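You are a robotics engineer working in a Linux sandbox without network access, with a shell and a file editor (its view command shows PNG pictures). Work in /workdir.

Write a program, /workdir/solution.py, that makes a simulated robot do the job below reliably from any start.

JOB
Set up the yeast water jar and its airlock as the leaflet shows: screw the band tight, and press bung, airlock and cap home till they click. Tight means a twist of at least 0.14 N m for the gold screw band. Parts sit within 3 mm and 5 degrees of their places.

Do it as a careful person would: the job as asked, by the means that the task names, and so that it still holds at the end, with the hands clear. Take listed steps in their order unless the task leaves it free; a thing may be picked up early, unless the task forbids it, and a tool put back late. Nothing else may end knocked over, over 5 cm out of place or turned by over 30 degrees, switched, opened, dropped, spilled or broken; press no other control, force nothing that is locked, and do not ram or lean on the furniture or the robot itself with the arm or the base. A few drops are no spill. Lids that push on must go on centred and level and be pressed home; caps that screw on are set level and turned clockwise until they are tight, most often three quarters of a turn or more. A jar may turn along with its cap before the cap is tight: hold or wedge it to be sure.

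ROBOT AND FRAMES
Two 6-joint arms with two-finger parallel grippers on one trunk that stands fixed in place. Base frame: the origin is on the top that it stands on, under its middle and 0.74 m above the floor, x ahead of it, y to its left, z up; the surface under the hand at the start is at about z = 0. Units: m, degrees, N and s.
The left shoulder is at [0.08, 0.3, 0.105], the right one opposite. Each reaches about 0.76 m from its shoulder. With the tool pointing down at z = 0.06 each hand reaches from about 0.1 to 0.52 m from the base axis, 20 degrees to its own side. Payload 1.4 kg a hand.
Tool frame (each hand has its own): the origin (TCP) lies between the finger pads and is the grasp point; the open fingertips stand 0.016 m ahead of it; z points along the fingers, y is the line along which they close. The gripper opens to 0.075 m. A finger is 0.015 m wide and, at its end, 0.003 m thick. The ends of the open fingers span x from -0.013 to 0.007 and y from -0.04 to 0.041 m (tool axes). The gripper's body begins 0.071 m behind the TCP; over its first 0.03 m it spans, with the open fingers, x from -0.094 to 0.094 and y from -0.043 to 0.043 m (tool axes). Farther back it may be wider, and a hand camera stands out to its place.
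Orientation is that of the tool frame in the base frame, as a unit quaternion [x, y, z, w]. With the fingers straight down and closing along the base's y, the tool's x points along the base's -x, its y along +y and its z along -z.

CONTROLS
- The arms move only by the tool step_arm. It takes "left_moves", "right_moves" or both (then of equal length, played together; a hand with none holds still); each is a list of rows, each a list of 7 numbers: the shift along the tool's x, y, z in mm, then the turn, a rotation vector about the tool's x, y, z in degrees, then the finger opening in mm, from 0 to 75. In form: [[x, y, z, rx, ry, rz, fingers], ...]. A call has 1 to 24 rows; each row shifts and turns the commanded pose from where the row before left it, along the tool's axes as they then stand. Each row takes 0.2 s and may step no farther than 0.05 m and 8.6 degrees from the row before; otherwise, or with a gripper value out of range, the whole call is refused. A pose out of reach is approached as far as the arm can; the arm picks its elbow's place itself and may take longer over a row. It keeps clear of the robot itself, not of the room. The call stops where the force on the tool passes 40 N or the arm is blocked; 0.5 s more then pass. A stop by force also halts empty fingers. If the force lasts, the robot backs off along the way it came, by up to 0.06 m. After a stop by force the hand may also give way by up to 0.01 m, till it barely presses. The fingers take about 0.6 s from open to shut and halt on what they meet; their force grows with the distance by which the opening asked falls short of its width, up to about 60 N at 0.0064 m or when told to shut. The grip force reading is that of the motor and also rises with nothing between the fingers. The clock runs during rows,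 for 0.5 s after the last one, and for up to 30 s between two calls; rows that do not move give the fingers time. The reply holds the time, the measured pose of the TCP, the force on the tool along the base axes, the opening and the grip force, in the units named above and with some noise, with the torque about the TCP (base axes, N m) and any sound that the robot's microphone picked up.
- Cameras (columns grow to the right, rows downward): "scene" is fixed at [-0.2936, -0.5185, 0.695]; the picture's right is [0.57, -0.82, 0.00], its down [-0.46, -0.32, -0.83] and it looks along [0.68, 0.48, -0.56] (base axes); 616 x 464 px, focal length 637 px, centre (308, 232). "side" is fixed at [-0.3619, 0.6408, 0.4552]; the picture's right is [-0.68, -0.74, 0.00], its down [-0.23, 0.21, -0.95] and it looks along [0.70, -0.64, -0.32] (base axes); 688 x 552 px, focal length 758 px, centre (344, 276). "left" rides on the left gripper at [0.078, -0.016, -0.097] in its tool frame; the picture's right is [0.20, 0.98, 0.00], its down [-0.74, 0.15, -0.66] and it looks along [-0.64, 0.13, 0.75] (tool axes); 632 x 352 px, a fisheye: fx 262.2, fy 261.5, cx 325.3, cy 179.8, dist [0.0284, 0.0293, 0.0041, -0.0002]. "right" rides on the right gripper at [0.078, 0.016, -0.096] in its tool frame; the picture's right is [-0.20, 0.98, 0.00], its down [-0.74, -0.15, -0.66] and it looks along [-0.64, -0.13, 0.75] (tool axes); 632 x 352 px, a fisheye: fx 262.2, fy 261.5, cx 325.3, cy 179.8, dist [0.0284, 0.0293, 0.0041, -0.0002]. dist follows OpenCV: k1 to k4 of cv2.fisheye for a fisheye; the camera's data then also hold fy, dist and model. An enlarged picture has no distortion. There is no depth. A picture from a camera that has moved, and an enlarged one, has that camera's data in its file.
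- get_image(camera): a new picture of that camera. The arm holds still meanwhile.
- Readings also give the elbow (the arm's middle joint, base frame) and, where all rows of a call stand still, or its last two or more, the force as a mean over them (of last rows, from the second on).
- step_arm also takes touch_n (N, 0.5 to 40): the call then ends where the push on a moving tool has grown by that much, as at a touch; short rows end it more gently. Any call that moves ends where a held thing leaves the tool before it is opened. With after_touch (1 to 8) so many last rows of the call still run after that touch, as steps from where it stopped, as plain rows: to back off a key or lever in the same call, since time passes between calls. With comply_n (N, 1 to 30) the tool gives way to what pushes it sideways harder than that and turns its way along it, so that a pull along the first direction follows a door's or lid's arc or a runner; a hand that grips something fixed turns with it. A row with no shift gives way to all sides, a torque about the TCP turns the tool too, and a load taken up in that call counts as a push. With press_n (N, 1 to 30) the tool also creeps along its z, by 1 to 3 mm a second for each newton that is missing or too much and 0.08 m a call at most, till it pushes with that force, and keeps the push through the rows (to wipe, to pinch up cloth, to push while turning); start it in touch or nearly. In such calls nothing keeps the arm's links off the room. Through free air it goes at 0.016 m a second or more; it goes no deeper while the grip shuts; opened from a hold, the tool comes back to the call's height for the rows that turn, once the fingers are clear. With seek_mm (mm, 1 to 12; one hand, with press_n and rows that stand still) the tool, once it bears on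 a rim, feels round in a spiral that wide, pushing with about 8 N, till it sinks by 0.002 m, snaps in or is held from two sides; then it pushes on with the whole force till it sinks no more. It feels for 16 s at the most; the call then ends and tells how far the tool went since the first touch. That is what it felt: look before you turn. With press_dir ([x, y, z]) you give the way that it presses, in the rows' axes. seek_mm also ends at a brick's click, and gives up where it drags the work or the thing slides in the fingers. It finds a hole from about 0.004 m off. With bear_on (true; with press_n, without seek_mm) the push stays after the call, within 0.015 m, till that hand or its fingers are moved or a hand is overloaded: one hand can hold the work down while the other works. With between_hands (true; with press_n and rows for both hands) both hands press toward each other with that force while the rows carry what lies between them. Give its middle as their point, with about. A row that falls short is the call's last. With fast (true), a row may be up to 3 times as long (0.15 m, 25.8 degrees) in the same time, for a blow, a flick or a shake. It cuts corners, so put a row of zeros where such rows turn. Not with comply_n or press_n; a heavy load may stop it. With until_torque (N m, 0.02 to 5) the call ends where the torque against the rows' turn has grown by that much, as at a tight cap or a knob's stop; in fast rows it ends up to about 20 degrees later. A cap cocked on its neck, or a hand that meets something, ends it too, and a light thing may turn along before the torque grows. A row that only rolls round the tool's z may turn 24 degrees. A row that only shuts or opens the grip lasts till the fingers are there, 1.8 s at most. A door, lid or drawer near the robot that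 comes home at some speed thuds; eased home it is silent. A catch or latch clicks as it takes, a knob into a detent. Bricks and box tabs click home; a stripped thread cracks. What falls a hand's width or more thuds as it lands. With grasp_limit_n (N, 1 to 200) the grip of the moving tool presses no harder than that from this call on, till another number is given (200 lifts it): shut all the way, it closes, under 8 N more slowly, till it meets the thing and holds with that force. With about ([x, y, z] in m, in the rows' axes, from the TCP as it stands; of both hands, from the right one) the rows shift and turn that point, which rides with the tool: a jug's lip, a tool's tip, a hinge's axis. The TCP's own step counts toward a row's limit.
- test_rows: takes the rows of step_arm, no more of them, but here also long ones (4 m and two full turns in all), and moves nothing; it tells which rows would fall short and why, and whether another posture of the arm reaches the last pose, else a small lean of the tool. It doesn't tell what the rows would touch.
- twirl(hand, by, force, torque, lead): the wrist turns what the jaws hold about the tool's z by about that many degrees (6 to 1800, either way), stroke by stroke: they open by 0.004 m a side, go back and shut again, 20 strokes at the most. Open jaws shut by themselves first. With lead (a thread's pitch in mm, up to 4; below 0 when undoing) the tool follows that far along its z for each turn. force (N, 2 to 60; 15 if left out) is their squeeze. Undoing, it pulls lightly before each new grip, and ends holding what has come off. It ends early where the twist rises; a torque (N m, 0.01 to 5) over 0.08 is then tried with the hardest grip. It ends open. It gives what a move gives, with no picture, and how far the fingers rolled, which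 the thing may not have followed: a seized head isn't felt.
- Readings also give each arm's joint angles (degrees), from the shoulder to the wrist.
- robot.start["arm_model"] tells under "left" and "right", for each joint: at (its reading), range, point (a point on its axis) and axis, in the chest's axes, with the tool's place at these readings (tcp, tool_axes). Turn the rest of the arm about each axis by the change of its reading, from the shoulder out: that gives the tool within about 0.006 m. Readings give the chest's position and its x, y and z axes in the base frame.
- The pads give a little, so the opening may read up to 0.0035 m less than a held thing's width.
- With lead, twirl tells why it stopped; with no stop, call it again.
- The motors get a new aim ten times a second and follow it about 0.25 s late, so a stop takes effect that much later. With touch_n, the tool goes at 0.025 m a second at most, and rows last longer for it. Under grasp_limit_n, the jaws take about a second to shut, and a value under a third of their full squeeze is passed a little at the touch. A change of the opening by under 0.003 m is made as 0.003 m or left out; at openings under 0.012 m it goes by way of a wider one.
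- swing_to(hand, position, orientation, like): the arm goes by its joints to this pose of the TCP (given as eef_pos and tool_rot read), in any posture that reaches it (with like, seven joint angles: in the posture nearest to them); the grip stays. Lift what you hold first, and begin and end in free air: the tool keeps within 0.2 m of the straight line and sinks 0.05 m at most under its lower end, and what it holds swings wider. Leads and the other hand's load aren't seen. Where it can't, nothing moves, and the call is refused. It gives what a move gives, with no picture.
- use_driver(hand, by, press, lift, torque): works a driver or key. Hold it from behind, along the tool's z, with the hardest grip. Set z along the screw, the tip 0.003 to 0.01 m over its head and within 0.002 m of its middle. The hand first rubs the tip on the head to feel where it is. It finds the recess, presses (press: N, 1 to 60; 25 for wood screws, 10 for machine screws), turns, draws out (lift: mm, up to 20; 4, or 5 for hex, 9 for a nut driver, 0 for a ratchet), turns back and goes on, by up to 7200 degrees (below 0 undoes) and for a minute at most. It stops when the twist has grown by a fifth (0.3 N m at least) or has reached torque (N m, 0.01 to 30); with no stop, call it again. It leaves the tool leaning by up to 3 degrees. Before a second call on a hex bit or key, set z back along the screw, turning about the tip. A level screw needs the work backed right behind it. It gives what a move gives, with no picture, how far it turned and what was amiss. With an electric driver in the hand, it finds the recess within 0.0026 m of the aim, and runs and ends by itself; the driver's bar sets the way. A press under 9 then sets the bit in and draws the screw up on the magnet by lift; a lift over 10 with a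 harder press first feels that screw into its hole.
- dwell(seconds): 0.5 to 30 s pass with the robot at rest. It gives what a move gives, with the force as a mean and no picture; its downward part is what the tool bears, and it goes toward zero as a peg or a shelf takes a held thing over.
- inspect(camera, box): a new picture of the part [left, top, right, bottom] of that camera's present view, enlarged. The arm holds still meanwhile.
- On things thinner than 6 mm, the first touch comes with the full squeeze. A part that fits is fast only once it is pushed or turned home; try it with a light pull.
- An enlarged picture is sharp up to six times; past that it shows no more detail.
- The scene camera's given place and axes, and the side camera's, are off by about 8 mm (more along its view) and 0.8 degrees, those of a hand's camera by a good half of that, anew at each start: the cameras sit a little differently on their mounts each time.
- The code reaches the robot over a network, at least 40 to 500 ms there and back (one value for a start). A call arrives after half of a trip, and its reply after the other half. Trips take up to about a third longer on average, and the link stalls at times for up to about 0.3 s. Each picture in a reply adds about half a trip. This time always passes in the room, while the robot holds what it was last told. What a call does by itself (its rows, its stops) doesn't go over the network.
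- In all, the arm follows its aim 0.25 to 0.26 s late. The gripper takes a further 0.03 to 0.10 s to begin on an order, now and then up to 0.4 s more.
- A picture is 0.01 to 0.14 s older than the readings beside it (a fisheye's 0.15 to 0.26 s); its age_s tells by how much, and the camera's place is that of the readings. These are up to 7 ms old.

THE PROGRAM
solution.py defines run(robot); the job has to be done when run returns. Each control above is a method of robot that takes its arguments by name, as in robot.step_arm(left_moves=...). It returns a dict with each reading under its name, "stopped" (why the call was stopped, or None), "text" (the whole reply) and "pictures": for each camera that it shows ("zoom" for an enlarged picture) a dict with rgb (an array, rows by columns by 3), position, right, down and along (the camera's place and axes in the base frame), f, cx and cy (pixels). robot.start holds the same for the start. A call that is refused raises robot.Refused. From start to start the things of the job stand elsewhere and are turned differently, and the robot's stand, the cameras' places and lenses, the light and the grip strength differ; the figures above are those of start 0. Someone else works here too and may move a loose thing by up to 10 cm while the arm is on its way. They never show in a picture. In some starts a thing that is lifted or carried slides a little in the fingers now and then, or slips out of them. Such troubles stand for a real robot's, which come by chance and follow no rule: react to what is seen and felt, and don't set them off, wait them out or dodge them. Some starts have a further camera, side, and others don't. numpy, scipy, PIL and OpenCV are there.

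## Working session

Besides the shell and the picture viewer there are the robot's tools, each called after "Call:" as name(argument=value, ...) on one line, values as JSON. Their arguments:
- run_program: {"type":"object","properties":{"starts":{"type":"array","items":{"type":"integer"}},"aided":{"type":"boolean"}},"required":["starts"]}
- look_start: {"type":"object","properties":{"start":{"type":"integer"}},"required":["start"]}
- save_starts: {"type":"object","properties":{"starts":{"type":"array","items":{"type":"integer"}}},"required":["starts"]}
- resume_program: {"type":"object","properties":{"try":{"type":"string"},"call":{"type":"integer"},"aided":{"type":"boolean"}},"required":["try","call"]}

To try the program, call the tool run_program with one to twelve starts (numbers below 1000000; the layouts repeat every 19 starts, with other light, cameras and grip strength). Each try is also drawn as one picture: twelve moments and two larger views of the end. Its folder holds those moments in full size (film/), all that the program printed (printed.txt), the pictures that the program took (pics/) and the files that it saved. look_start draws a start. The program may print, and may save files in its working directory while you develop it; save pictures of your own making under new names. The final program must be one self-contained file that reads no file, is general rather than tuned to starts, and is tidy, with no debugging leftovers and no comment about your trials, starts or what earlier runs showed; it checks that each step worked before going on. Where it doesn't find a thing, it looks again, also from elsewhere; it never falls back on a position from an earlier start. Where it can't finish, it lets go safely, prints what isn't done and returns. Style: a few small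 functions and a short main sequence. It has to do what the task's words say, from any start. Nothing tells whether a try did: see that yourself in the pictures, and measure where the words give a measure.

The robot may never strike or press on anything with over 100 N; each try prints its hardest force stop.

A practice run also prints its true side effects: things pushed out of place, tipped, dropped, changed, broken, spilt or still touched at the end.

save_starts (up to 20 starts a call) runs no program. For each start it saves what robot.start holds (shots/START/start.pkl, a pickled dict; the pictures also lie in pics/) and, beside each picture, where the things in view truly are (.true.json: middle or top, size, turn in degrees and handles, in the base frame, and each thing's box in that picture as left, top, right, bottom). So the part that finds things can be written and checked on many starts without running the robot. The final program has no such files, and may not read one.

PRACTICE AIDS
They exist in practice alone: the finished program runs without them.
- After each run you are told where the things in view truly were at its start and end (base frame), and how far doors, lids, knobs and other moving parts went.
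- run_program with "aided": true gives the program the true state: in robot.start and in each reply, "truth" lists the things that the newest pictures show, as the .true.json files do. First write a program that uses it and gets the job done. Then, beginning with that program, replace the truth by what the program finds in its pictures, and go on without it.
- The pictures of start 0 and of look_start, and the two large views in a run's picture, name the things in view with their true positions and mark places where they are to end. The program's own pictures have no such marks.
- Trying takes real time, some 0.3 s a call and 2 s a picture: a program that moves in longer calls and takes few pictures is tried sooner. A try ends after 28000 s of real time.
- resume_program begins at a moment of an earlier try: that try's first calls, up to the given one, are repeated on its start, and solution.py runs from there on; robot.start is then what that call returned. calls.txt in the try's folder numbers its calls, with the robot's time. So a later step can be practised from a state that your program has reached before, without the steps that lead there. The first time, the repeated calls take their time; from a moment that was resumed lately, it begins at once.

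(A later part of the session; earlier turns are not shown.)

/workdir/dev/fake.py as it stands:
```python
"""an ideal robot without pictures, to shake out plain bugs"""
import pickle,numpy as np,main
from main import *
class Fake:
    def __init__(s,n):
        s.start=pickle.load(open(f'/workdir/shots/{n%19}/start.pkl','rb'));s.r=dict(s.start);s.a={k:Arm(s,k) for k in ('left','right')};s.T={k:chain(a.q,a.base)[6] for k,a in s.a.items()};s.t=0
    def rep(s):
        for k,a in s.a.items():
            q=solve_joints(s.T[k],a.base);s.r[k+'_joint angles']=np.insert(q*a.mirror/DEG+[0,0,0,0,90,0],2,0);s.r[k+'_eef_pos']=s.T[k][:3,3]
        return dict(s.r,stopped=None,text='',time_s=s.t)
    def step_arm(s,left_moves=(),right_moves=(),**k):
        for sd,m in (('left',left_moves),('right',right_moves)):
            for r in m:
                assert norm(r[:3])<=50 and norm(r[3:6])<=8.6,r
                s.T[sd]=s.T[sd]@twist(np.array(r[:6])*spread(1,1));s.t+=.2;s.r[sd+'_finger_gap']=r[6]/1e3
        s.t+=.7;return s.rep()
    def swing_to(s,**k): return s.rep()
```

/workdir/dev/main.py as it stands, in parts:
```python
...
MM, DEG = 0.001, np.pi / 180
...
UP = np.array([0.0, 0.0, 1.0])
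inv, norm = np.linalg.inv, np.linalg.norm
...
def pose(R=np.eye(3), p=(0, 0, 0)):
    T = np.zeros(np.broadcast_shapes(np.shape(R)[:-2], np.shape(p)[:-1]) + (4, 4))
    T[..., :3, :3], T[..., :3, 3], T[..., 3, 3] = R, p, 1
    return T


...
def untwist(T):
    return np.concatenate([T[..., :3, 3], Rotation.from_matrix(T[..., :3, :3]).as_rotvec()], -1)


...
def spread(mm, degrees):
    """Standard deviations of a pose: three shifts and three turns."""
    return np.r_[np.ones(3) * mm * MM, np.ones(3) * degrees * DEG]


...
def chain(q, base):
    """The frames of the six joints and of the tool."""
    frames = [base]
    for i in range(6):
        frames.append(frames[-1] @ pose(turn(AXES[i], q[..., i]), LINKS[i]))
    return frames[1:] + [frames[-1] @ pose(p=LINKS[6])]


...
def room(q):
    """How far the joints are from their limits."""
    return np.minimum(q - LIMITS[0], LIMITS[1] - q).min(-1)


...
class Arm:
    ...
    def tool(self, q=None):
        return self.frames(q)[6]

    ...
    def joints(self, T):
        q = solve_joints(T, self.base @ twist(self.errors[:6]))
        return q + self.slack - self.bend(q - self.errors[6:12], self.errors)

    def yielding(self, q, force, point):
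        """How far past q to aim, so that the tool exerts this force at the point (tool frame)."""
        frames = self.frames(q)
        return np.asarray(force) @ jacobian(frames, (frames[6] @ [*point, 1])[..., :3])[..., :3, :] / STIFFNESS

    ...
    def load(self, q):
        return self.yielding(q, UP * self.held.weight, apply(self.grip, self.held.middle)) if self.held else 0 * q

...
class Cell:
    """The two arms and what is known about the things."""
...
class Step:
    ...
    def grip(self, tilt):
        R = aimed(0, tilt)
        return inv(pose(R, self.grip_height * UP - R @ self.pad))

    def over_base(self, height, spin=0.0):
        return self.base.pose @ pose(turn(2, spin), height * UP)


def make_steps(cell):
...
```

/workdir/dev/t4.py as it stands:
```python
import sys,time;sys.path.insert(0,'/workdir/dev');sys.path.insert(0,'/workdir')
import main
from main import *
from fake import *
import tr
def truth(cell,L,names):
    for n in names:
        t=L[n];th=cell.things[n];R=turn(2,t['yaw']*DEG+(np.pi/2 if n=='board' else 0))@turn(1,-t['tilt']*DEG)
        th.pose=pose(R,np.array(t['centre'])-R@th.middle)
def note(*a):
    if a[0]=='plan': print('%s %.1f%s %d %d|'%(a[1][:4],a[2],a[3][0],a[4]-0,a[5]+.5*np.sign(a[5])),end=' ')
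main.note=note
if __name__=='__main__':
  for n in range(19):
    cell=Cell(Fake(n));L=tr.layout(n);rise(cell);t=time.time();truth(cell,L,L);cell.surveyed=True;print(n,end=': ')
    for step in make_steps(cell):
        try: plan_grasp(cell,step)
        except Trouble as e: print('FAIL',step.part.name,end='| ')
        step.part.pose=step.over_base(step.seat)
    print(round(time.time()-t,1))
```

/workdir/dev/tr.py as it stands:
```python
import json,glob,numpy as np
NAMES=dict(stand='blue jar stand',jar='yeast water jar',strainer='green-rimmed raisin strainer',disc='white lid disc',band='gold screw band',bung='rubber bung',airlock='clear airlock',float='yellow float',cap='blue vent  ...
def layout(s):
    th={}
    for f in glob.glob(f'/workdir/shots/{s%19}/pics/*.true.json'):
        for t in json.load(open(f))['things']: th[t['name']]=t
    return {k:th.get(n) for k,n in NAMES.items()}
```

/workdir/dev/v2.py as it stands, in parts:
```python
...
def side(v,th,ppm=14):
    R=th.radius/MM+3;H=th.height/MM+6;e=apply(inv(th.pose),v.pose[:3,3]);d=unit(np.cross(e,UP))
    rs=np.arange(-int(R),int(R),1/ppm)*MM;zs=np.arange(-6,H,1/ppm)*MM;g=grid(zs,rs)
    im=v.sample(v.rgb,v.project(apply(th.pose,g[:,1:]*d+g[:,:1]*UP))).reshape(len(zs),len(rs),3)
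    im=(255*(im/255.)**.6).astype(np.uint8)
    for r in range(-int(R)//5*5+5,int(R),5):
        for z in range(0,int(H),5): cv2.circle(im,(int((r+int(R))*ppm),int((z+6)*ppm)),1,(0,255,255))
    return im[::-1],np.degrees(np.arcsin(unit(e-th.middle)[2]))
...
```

View /workdir/pics/w.png

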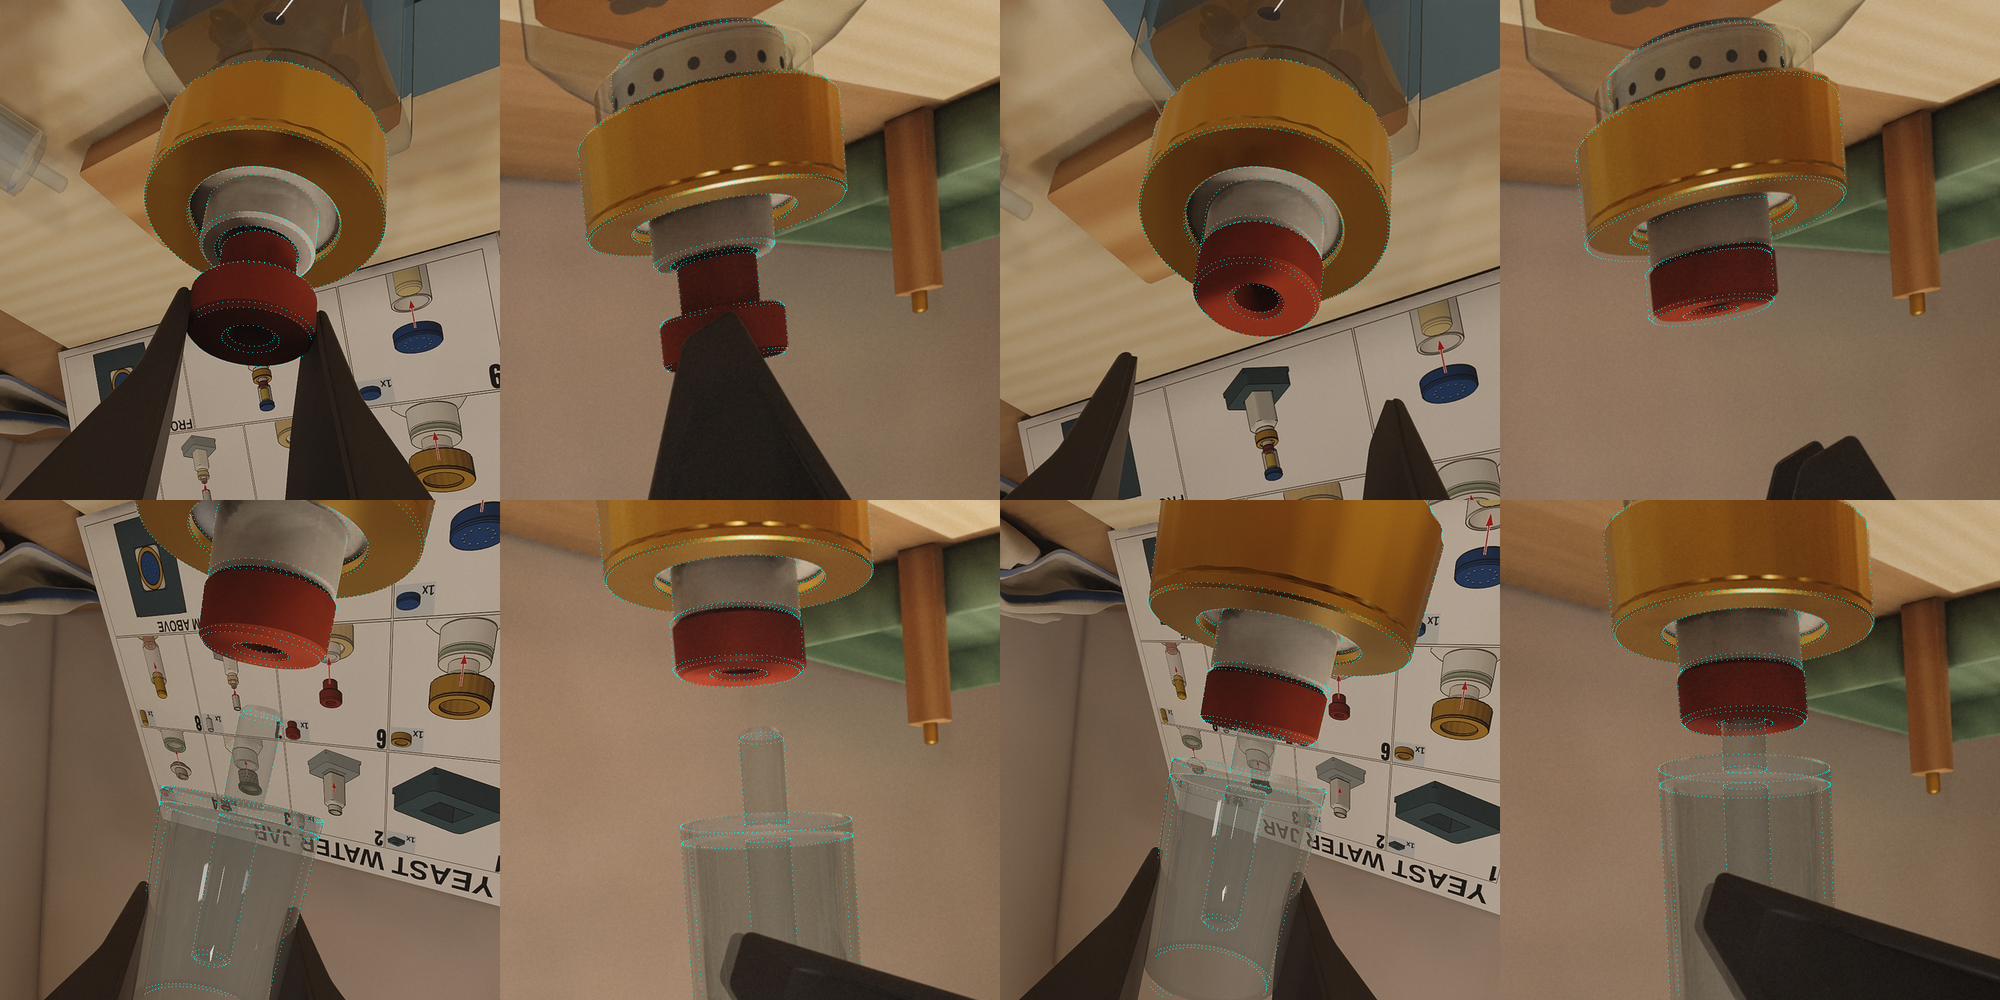

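```bash
cd /workdir/runs/020_start57 && python3 - <<'E'
import sys,pickle;sys.path.insert(0,'/workdir/dev')
from rec import *
from main import *
S=pickle.load(open('sent.pkl','rb'))
for s in S:
  if 'bear' in s['by']:
    B=pose(p=[.06,.3,.105]);T=chain(s['q'],B)[6];A=chain(s['aims'],B)[6];print(len(A),(s['aims'][-1]-s['q'])/DEG,untwist(inv(T)@A[-1])/spread(1,1),round(norm(A[-1,:3,3]-T[:3,3])*1e3),s['force'])
print([l for l in S[-1]['text'].split('\n') if not l.startswith(('left','right','chest'))])
E
grep -n -i "block" /workdir/runs/*/printed.txt | head -5
```

```text
3 [-0.21 -0.03  1.45 -1.06 -0.1  -0.37] [ 2.91 -1.26  5.78  0.01  0.36 -0.2 ] 7 [ 1.1 -0.9  5.7]
6 [-0.15  2.39  1.67  0.95 -0.16 -0.26] [16.57 -0.56 19.46  0.17  5.01 -0.39] 26 [-0.9  1.4  7. ]
3 [-0.33  3.19  1.34  2.58 -0.29 -0.25] [22.9  -1.65 21.34  0.23  7.12 -0.31] 31 [-0.6  0.9  8.7]
4 [-0.33  4.04  2.15  3.93 -0.33 -0.24] [34.13 -1.78 26.62  0.33 10.11 -0.45] 43 [-1.5  1.4 11.2]
4 [-0.34  4.24  2.96  5.07 -0.42 -0.23] [43.31 -1.97 28.1   0.35 12.28 -0.52] 52 [-0.7 -1.4 14.8]
3 [-0.32  3.75  3.76  5.88 -0.54 -0.24] [49.63 -1.94 25.96  0.29 13.39 -0.59] 56 [-0.3 -1.  16.4]
4 [-0.24  4.78  4.23  6.76 -0.63 -0.23] [57.39 -1.31 30.87  0.3  15.76 -0.76] 65 [ 1.4 -0.1 19.2]
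4 [-0.29  5.7   4.58  8.01 -0.7  -0.23] [65.77 -1.7  34.    0.37 18.29 -0.81] 74 [-0.1 -0.2 21.3]
4 [-0.38  6.28  5.22  9.36 -0.74 -0.29] [75.23 -2.72 35.18  0.51 20.86 -0.88] 83 [ 0.5 -1.4 24.1]
4 [-0.33 -0.74  0.95 -0.79 -0.69  0.78] [ 0.78  0.21 -1.7  -0.39 -0.55  0.93] 2 [ 1.  -0.5  1.6]
7 [-0.76  1.41  0.62  4.19 -1.34  0.42] [30.03 -1.59  1.35 -0.4   6.24  0.21] 30 [-0.5  1.5  3.6]
6 [-0.25  2.12  1.05  7.97 -0.79  0.62] [52.57 -0.73 -1.89 -0.13 11.13 -0.2 ] 53 [-1.8  1.4  5.8]
7 [-0.27  2.73  2.45 12.15 -0.55  0.6 ] [83.03 -3.37 -8.56  0.41 17.26 -0.79] 84 [-2.4  1.3  9. ]
6 [ 0.04  3.2   3.97 16.36 -0.47  0.67] [113.16  -4.01 -18.92   0.54  23.43  -1.48] 115 [-1.5  0.8  1.6]
['time_s: 957.3', 'stops so far: 1', 'stopped in row 6 (left hand): the arm was blocked; the commanded pose is now the measured one']
/workdir/runs/020_start57/printed.txt:86:main.Trouble: the left arm stopped: stopped in row 6 (left hand): the arm was blocked; the commanded pose is now the measured one
```

```bash
cd /workdir/dev && cat > t6.py <<'E'
from t4 import *
main.note=lambda *a:0
for n in (0,2,6,8,10,11,14,16):
    cell=Cell(Fake(n));L=tr.layout(n);truth(cell,L,L);S=make_steps(cell);print(n,end=': ')
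    for s in S: s.part.pose=s.over_base(s.seat)
    for s in (S[4],S[5],S[7]):
        for arm in cell.arms:
            best=(0,)
            if s is S[5]: s.grip_height=.067;s.pad=np.array([.003,0,.015])
            for tilt in np.arange(5,61,5)*DEG:
                T=s.over_base(s.seat,s.spins)@inv(s.grip(tilt));q=arm.joints(T);ok=room(q)>3*DEG;q=q[ok];T=T[ok]
                for F in range(6,40,2):
                    if not len(q): break
                    a=q+arm.yielding(q,-F*UP,s.pad);d=norm(arm.tool(a)[:,:3,3]-T[:,:3,3],axis=1);k=(d<.088)&(room(a)>0)
                    if k.any(): best=max(best,(F,-round(tilt/DEG),round(q[k][0,4]/DEG)))
            print(s.part.name[:4],arm.side[0],best,end=' ')
    print()
E
python3 t6.py
```

```text
0: bung l (36, -15, 8) bung r (26, -20, 6) airl l (26, -30, 14) airl r (22, -30, 0) cap l (26, -30, -13) cap r (20, -35, 19) 
2: bung l (22, -25, 13) bung r (18, -30, 12) airl l (18, -35, 16) airl r (16, -40, 17) cap l (18, -35, 16) cap r (16, -40, 17) 
6: bung l (28, -20, 10) bung r (16, -35, 19) airl l (22, -30, 10) airl r (14, -40, 9) cap l (22, -30, 6) cap r (14, -40, 0) 
8: bung l (38, -10, 5) bung r (10, -50, 17) airl l (28, -25, 0) airl r (10, -60, 32) cap l (28, -30, 13) cap r (8, -55, 6) 
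10: bung l (28, -20, 6) bung r (14, -35, 5) airl l (22, -30, 2) airl r (14, -45, 21) cap l (20, -35, 21) cap r (14, -50, 33) 
11: bung l (20, -30, -17) bung r (36, -15, 7) airl l (16, -35, 3) airl r (24, -30, 16) cap l (16, -40, 21) cap r (24, -30, 13) 
14: bung l (20, -30, 17) bung r (34, -15, 4) airl l (18, -35, 9) airl r (24, -30, 12) cap l (18, -35, 5) cap r (24, -30, 12) 
16: bung l (22, -25, 13) bung r (14, -40, 21) airl l (18, -35, 15) airl r (12, -45, 15) cap l (18, -35, 15) cap r (12, -45, 10) 
```

```bash
cd /workdir; cat build.sh; wc -l src/*.py dev/*.py solution.py; cat src/a_geom.py src/b_arm.py
```

```text
#!/bin/bash
cd /workdir/src; cat [a-z]_*.py > /workdir/dev/main.py
    79 src/a_geom.py
   222 src/b_arm.py
   217 src/c_see.py
   173 src/d_cell.py
   113 src/e_find.py
   102 src/f_pick.py
   128 src/g_place.py
     7 dev/c1.py
    12 dev/c2.py
    18 dev/c3.py
    14 dev/c4.py
    38 dev/c5.py
    11 dev/c6.py
    21 dev/col1.py
    22 dev/dims.py
    17 dev/fake.py
    25 dev/g1.py
    13 dev/k1.py
    90 dev/kin0.py
    47 dev/kin1.py
  1034 dev/main.py
    11 dev/mont.py
    19 dev/plot.py
    70 dev/rec.py
    29 dev/refine.py
    13 dev/s1.py
    12 dev/s2.py
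     5 dev/shapes0.py
    19 dev/t1.py
    14 dev/t2.py
    19 dev/t3.py
    20 dev/t4.py
    26 dev/t5.py
    17 dev/t6.py
     7 dev/tr.py
    12 dev/v1.py
    40 dev/v2.py
    11 dev/v3.py
    16 dev/v4.py
    27 dev/v5.py
    20 dev/v6.py
   145 dev/vis0.py
    38 solution.py
  2993 total
"""Sets up the yeast water jar and its airlock.

The hand cameras find the parts by colour and measure them by fitting outlines. The stand serves
as a gauge for the arms' reading errors. One arm carries a part while the other watches from the
side. Lengths are in metres and angles in radians, except in the tables of shapes (mm).
"""
import cv2
import numpy as np
from scipy.optimize import least_squares
from scipy.spatial.transform import Rotation

MM, DEG = 0.001, np.pi / 180
BOARD_TOP = 12 * MM
UP = np.array([0.0, 0.0, 1.0])
inv, norm = np.linalg.inv, np.linalg.norm
random = np.random.default_rng(0)


class Trouble(Exception):
    """A step did not work out."""


# ---------------------------------------------------------------- poses

def pose(R=np.eye(3), p=(0, 0, 0)):
    T = np.zeros(np.broadcast_shapes(np.shape(R)[:-2], np.shape(p)[:-1]) + (4, 4))
    T[..., :3, :3], T[..., :3, 3], T[..., 3, 3] = R, p, 1
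    return T


def turn(axis, angle):
    R, i, j = np.zeros(np.shape(angle) + (3, 3)), (axis + 1) % 3, (axis + 2) % 3
    R[..., axis, axis], R[..., i, i], R[..., j, j] = 1, np.cos(angle), np.cos(angle)
    R[..., j, i], R[..., i, j] = np.sin(angle), -np.sin(angle)
    return R


def aimed(heading, tilt):
    """Tool axes that point down, tilted toward the heading, with the jaws closing level."""
    return turn(2, heading) @ turn(1, np.pi - np.asarray(tilt))


def apply(T, points):
    return points @ T[..., :3, :3].swapaxes(-1, -2) + (T[:3, 3] if T.ndim == 2 else T[..., None, :3, 3])


def shifted(T, shift):
    return pose(T[..., :3, :3], T[..., :3, 3] + shift)


def twist(x):
    return pose(Rotation.from_rotvec(x[3:]).as_matrix(), x[:3])


def untwist(T):
    return np.concatenate([T[..., :3, 3], Rotation.from_matrix(T[..., :3, :3]).as_rotvec()], -1)


def unit(v):
    return v / np.maximum(norm(v, axis=-1, keepdims=True), 1e-12)


def heading(v):
    return np.arctan2(v[..., 1], v[..., 0])


def wrap(angle, period=2 * np.pi):
    return (angle + period / 2) % period - period / 2


def grid(*axes):
    return np.stack(np.meshgrid(*axes, indexing='ij'), -1).reshape(-1, len(axes))


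def spread(mm, degrees):
    """Standard deviations of a pose: three shifts and three turns."""
    return np.r_[np.ones(3) * mm * MM, np.ones(3) * degrees * DEG]


# ---------------------------------------------------------------- the arm

LINKS = np.array([[0, 0, 0], [20, 0, 0], [0, 0, 264], [-60, 0, 245], [0, 0, 74], [0, 0, 0], [44, 0, 166.3]]) * MM
AXES = [2, 1, 1, 1, 0, 2]
LIMITS = np.array([[-140, -88, 2, -88, -88, -118], [140, 118, 175, 88, 88, 118]]) * DEG
STIFFNESS = np.array([80, 80, 80, 10, 10, 10])
FRICTION = np.array([0.5, 1.0, 1.0, 1.0, 0.8, 0.75]) * DEG     # how far a moving joint trails its aim
KICK = np.array([0.9, 1.8, 1.5, 1.5, 1.3, 1.2]) * DEG          # the one-row pulse that just frees it
BACKLASH = np.array([0.15, 0.05, 0.03, 0.03, 0.08, 0.08]) * DEG
SAG = np.array([0, 0.05, 0.1, 0.2, 0.7, 0.6]) * DEG            # unread bend per N m
MASSES = [(1, 1.2, [0, 0, 0.13]), (2, 1.0, [-0.03, 0, 0.12]), (3, 0.75, [0, 0, 0.054]), (5, 0.7, [0.014, 0, 0.076])]
# What calibration finds: the base's pose, the joints' zeros, their sag and the camera's mount.
ERROR_SPREAD = np.r_[spread(6, 1), np.full(6, 2 * DEG), 0.6 * SAG + 1e-6, spread(4, 0.5)]


def chain(q, base):
    """The frames of the six joints and of the tool."""
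    frames = [base]
    for i in range(6):
        frames.append(frames[-1] @ pose(turn(AXES[i], q[..., i]), LINKS[i]))
    return frames[1:] + [frames[-1] @ pose(p=LINKS[6])]


def solve_joints(T, base):
    T = inv(base) @ T
    wrist = T[..., :3, 3] - T[..., :3, :3] @ LINKS[6]
    R = turn(2, -heading(wrist)) @ T[..., :3, :3]
    pitch = wrap(np.arctan2(R[..., 0, 2], R[..., 2, 2]) - 2.4) + 2.4
    r = norm(wrist[..., :2], axis=-1) - LINKS[1, 0] - LINKS[4, 2] * np.sin(pitch)
    z = wrist[..., 2] - LINKS[4, 2] * np.cos(pitch)
    upper, fore = norm(LINKS[2]), norm(LINKS[3])
    bend = np.arccos(np.clip((r * r + z * z - upper ** 2 - fore ** 2) / (2 * upper * fore), -1, 1))
    shoulder = np.arctan2(r, z) - np.arctan2(fore * np.sin(bend), upper + fore * np.cos(bend))
    elbow = np.where(bend > 0.2, bend - np.arctan2(LINKS[3, 0], LINKS[3, 2]), -1)
    return np.stack([heading(wrist), shoulder, elbow, pitch - shoulder - elbow,
                     -np.arcsin(R[..., 1, 2].clip(-1, 1)), np.arctan2(R[..., 1, 0], R[..., 1, 1])], -1)


def room(q):
    """How far the joints are from their limits."""
    return np.minimum(q - LIMITS[0], LIMITS[1] - q).min(-1)


def jacobian(frames, point):
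    axes = np.stack([F[..., :3, a] for F, a in zip(frames, AXES)], -2)
    arms = np.stack([point - F[..., :3, 3] for F in frames[:6]], -2)
    return np.concatenate([np.cross(axes, arms), axes], -1).swapaxes(-1, -2)


def weight_torques(q, base):
    frames = chain(q, base)
    return sum(-9.81 * kg * (np.arange(6) <= link) * jacobian(frames, (frames[link] @ [*at, 1])[..., :3])[..., 2, :]
               for link, kg, at in MASSES)


class Arm:
    """One arm. Joint angles are as the motors read them; poses are where the tool truly is."""

    def __init__(self, robot, side):
        self.robot, self.side, self.sign = robot, side, 1 if side == 'left' else -1
        self.mirror = np.where([1, 0, 0, 0, 1, 1], -self.sign, 1)
        self.base = pose(p=[0.06, 0.3 * self.sign, 0.105])
        self.errors, self.slack, self.q = np.zeros(24), np.zeros(6), None
        self.kick = np.array([KICK, KICK])
        self.held, self.grip, self.opening = None, None, 75 * MM
        self.read(robot.start)
        self.aim = self.q.copy()
        self.lens = robot.start['pictures'][side]
        self.mount = inv(chain(self.q, self.base)[6]) @ camera_pose(self.lens)

    def read(self, reply):
        """Takes the readings; the joint angles are refined with the finer reading of the TCP."""
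        get = lambda name: np.array(reply[f'{self.side}_{name}'], float)
        q = (np.delete(get('joint angles'), 2) - [0, 0, 0, 0, 90, 0]) * DEG * self.mirror
        frames = chain(q, self.base)
        J = jacobian(frames, frames[6][:3, 3])[:3]
        self.moved_to(q + J.T @ np.linalg.solve(J @ J.T + 0.02 * np.eye(3), get('eef_pos') - frames[6][:3, 3]))
        self.gap, self.force, self.reply = float(get('finger_gap')), get('contact_force'), reply

    def moved_to(self, q):
        if self.q is not None:
            self.slack = np.clip(self.slack + q - self.q, -BACKLASH, BACKLASH)
        self.q = q

    def bend(self, q, errors):
        return errors[6:12] + (SAG + errors[12:18]) * weight_torques(q, self.base)

    def frames(self, q=None, errors=None, slack=None):
        q, errors = self.q if q is None else q, self.errors if errors is None else errors
        slack = self.slack if slack is None else slack
        return chain(q - slack + self.bend(q, errors), self.base @ twist(errors[:6]))

    def tool(self, q=None):
        return self.frames(q)[6]

    def eye(self, errors=None):
        """The camera's pose in the tool frame."""
        return self.mount @ twist((self.errors if errors is None else errors)[18:])

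    def joints(self, T):
        q = solve_joints(T, self.base @ twist(self.errors[:6]))
        return q + self.slack - self.bend(q - self.errors[6:12], self.errors)

    def yielding(self, q, force, point):
        """How far past q to aim, so that the tool exerts this force at the point (tool frame)."""
        frames = self.frames(q)
        return np.asarray(force) @ jacobian(frames, (frames[6] @ [*point, 1])[..., :3])[..., :3, :] / STIFFNESS

    def rows(self, start, aims):
        tools = chain(np.vstack([start, aims]), self.base)[6]
        return untwist(inv(tools[:-1]) @ tools[1:]) / spread(1, 1)

    def send(self, aims, **options):
        """Plays joint aims, one a row. Returns why it stopped, if it did."""
        for i in range(0, len(aims), 24):
            part = np.array(aims[i:i + 24])
            rows = np.c_[self.rows(self.aim, part), np.full(len(part), self.opening / MM)]
            reply = self.robot.step_arm(**{f'{self.side}_moves': rows.tolist()}, **options)
            self.read(reply)
            self.aim = part[-1]
            stop = reply['stopped'] or ('out of reach' if 'out of reach' in reply['text'] else None)
            if stop:
                self.aim = self.q.copy()
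                return stop

    def glide(self, start, aim, pace=1.0):
        """Aims from the one to the other, easing in and out."""
        size = np.abs(self.rows(start, np.linspace(start, aim, 21)[1:]))
        count = 20 * max(norm(size[:, :3], axis=1).max() / 45, norm(size[:, 3:], axis=1).max() / 8) / pace
        steps = np.ones(int(np.ceil(count)) + 1)
        steps[[0, -1]] = 0.5
        return list(start + (aim - start) * (np.cumsum(steps) / steps.sum())[:, None])

    def load(self, q):
        return self.yielding(q, UP * self.held.weight, apply(self.grip, self.held.middle)) if self.held else 0 * q

    def play(self, aims, **options):
        """Like send, from wherever the aim is; a stop means trouble."""
        stop = self.send(self.glide(self.aim, aims[0])[:-2] + list(aims), **options)
        if stop:
            raise Trouble(f'the {self.side} arm stopped: {stop}')

    def go(self, q, pace=1.0):
        """Goes to q, aiming past it by what friction and load will take."""
        ahead = FRICTION * np.clip((q - self.q) / (0.5 * DEG), -1, 1)
        start = self.q + self.load(self.q) + ahead
        self.play([start] + self.glide(start, q + self.load(q) + ahead, pace))

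    def relax(self):
        self.play([self.q + self.load(self.q)])

    def nudge(self, step):
        """Moves the joints by small steps with one short pulse each, and learns the pulses' size."""
        way = np.sign(step) * (np.abs(step) > 0.04 * DEG)
        which, before, rest = ((way > 0).astype(int), np.arange(6)), self.q, self.q + step + self.load(self.q)
        self.play([rest, rest + way * self.kick[which], rest])
        short = np.abs(way) * (np.abs(step) - way * (self.q - before))
        stuck = np.abs(way) * (way * (self.q - before) < 0.03 * DEG)
        self.kick[which] = np.clip(self.kick[which] + np.clip(0.6 * short, -0.4 * DEG, 0.3 * DEG) + 0.2 * DEG * stuck, 0, 2 * KICK)
        pass

    def correction(self, goal, frame):
        """The joint steps that bring a frame on the tool to the goal, sparing the big joints if it can,
        and the shift that each step gives."""
        frames = self.frames()
        now, weight = frames[6] @ frame, np.r_[1, 1, 1, 0.025, 0.025, 0.025]
        error = weight * np.r_[goal[:3, 3] - now[:3, 3], untwist(goal @ inv(now))[3:]]
        for used in ([0, 1, 0, 1, 1, 1], 1):
            J = weight[:, None] * jacobian(frames, now[:3, 3]) * used
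            step = np.linalg.solve(J.T @ J + 1e-5 * np.eye(6), J.T @ error)
            if norm(J @ step - error) < 0.45 * MM:
                break
        return step, J

    def settle(self, goal, frame, within, joints=1):
        """Nudges these joints until the rest of their way is this short. Returns whether it was so from the start."""
        for count in range(10):
            step, J = self.correction(goal, frame)
            pass
            if norm(J @ (step * joints)) < within:
                break
            self.nudge(step * joints)
        return count == 0

    def jaws(self, opening, force=200):
        self.opening = min(opening, 75 * MM)
        self.send([self.aim], grasp_limit_n=force)

    def synchronise(self):
        """Tells the motors their aim outright; rows only give steps from it."""
        T = chain(self.aim, self.base)[6]
        like = np.insert(self.aim * self.mirror / DEG + [0, 0, 0, 0, 90, 0], 2, 0)
        self.read(self.robot.swing_to(hand=self.side, position=T[:3, 3].tolist(), like=like.tolist(),
                                      orientation=Rotation.from_matrix(T[:3, :3]).as_quat().tolist()))

    def look(self, point=None, size=None):
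        """A picture from the hand camera; with a point, enlarged to a field of that size around it."""
        self.relax()
        if point is None:
            picture = self.robot.get_image(camera=self.side)['pictures'][self.side]
        else:
            whole = View(self.lens, self.tool() @ self.eye())
            half = max(53, whole.f[0] * size / norm(point - whole.pose[:3, 3]) / 2)
            middle = np.clip(whole.project(point), 30, whole.size - 30)
            box = np.r_[np.maximum(middle - half, 0), np.minimum(middle + half, whole.size)]
            picture = self.robot.inspect(camera=self.side, box=box.astype(int).tolist())['pictures']['zoom']
        self.moved_to(solve_joints(camera_pose(picture) @ inv(self.mount), self.base))
        return View(picture, self.tool() @ self.eye(), self)


def hand_distance(points, gap):
    """Roughly how far points in the tool frame lie outside the gripper."""
    x, y, z = points[..., 0] / MM, np.abs(points[..., 1]) / MM, points[..., 2] / MM
    half = gap / 2 / MM
    outer = half + np.maximum(3 + 0.15 * (16 - z), 6 - 0.32 * z)
    slope = np.minimum(0.77 * (-4 - x) - 0.63 * (16 - z), z + 40 + 0.3 * np.minimum(-50 - x, 50))
    pieces = [(x - 7, slope, -94 - x, z - 16, -62 - z, half - y, y - outer),
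              (x - 7, -94 - x, z + 58, -88 - z, y - 45),
              (np.hypot(x + 44, y) - 30, z + 80, -200 - z)]
    return MM * np.min([np.max(np.broadcast_arrays(*piece), 0) for piece in pieces], 0)
```

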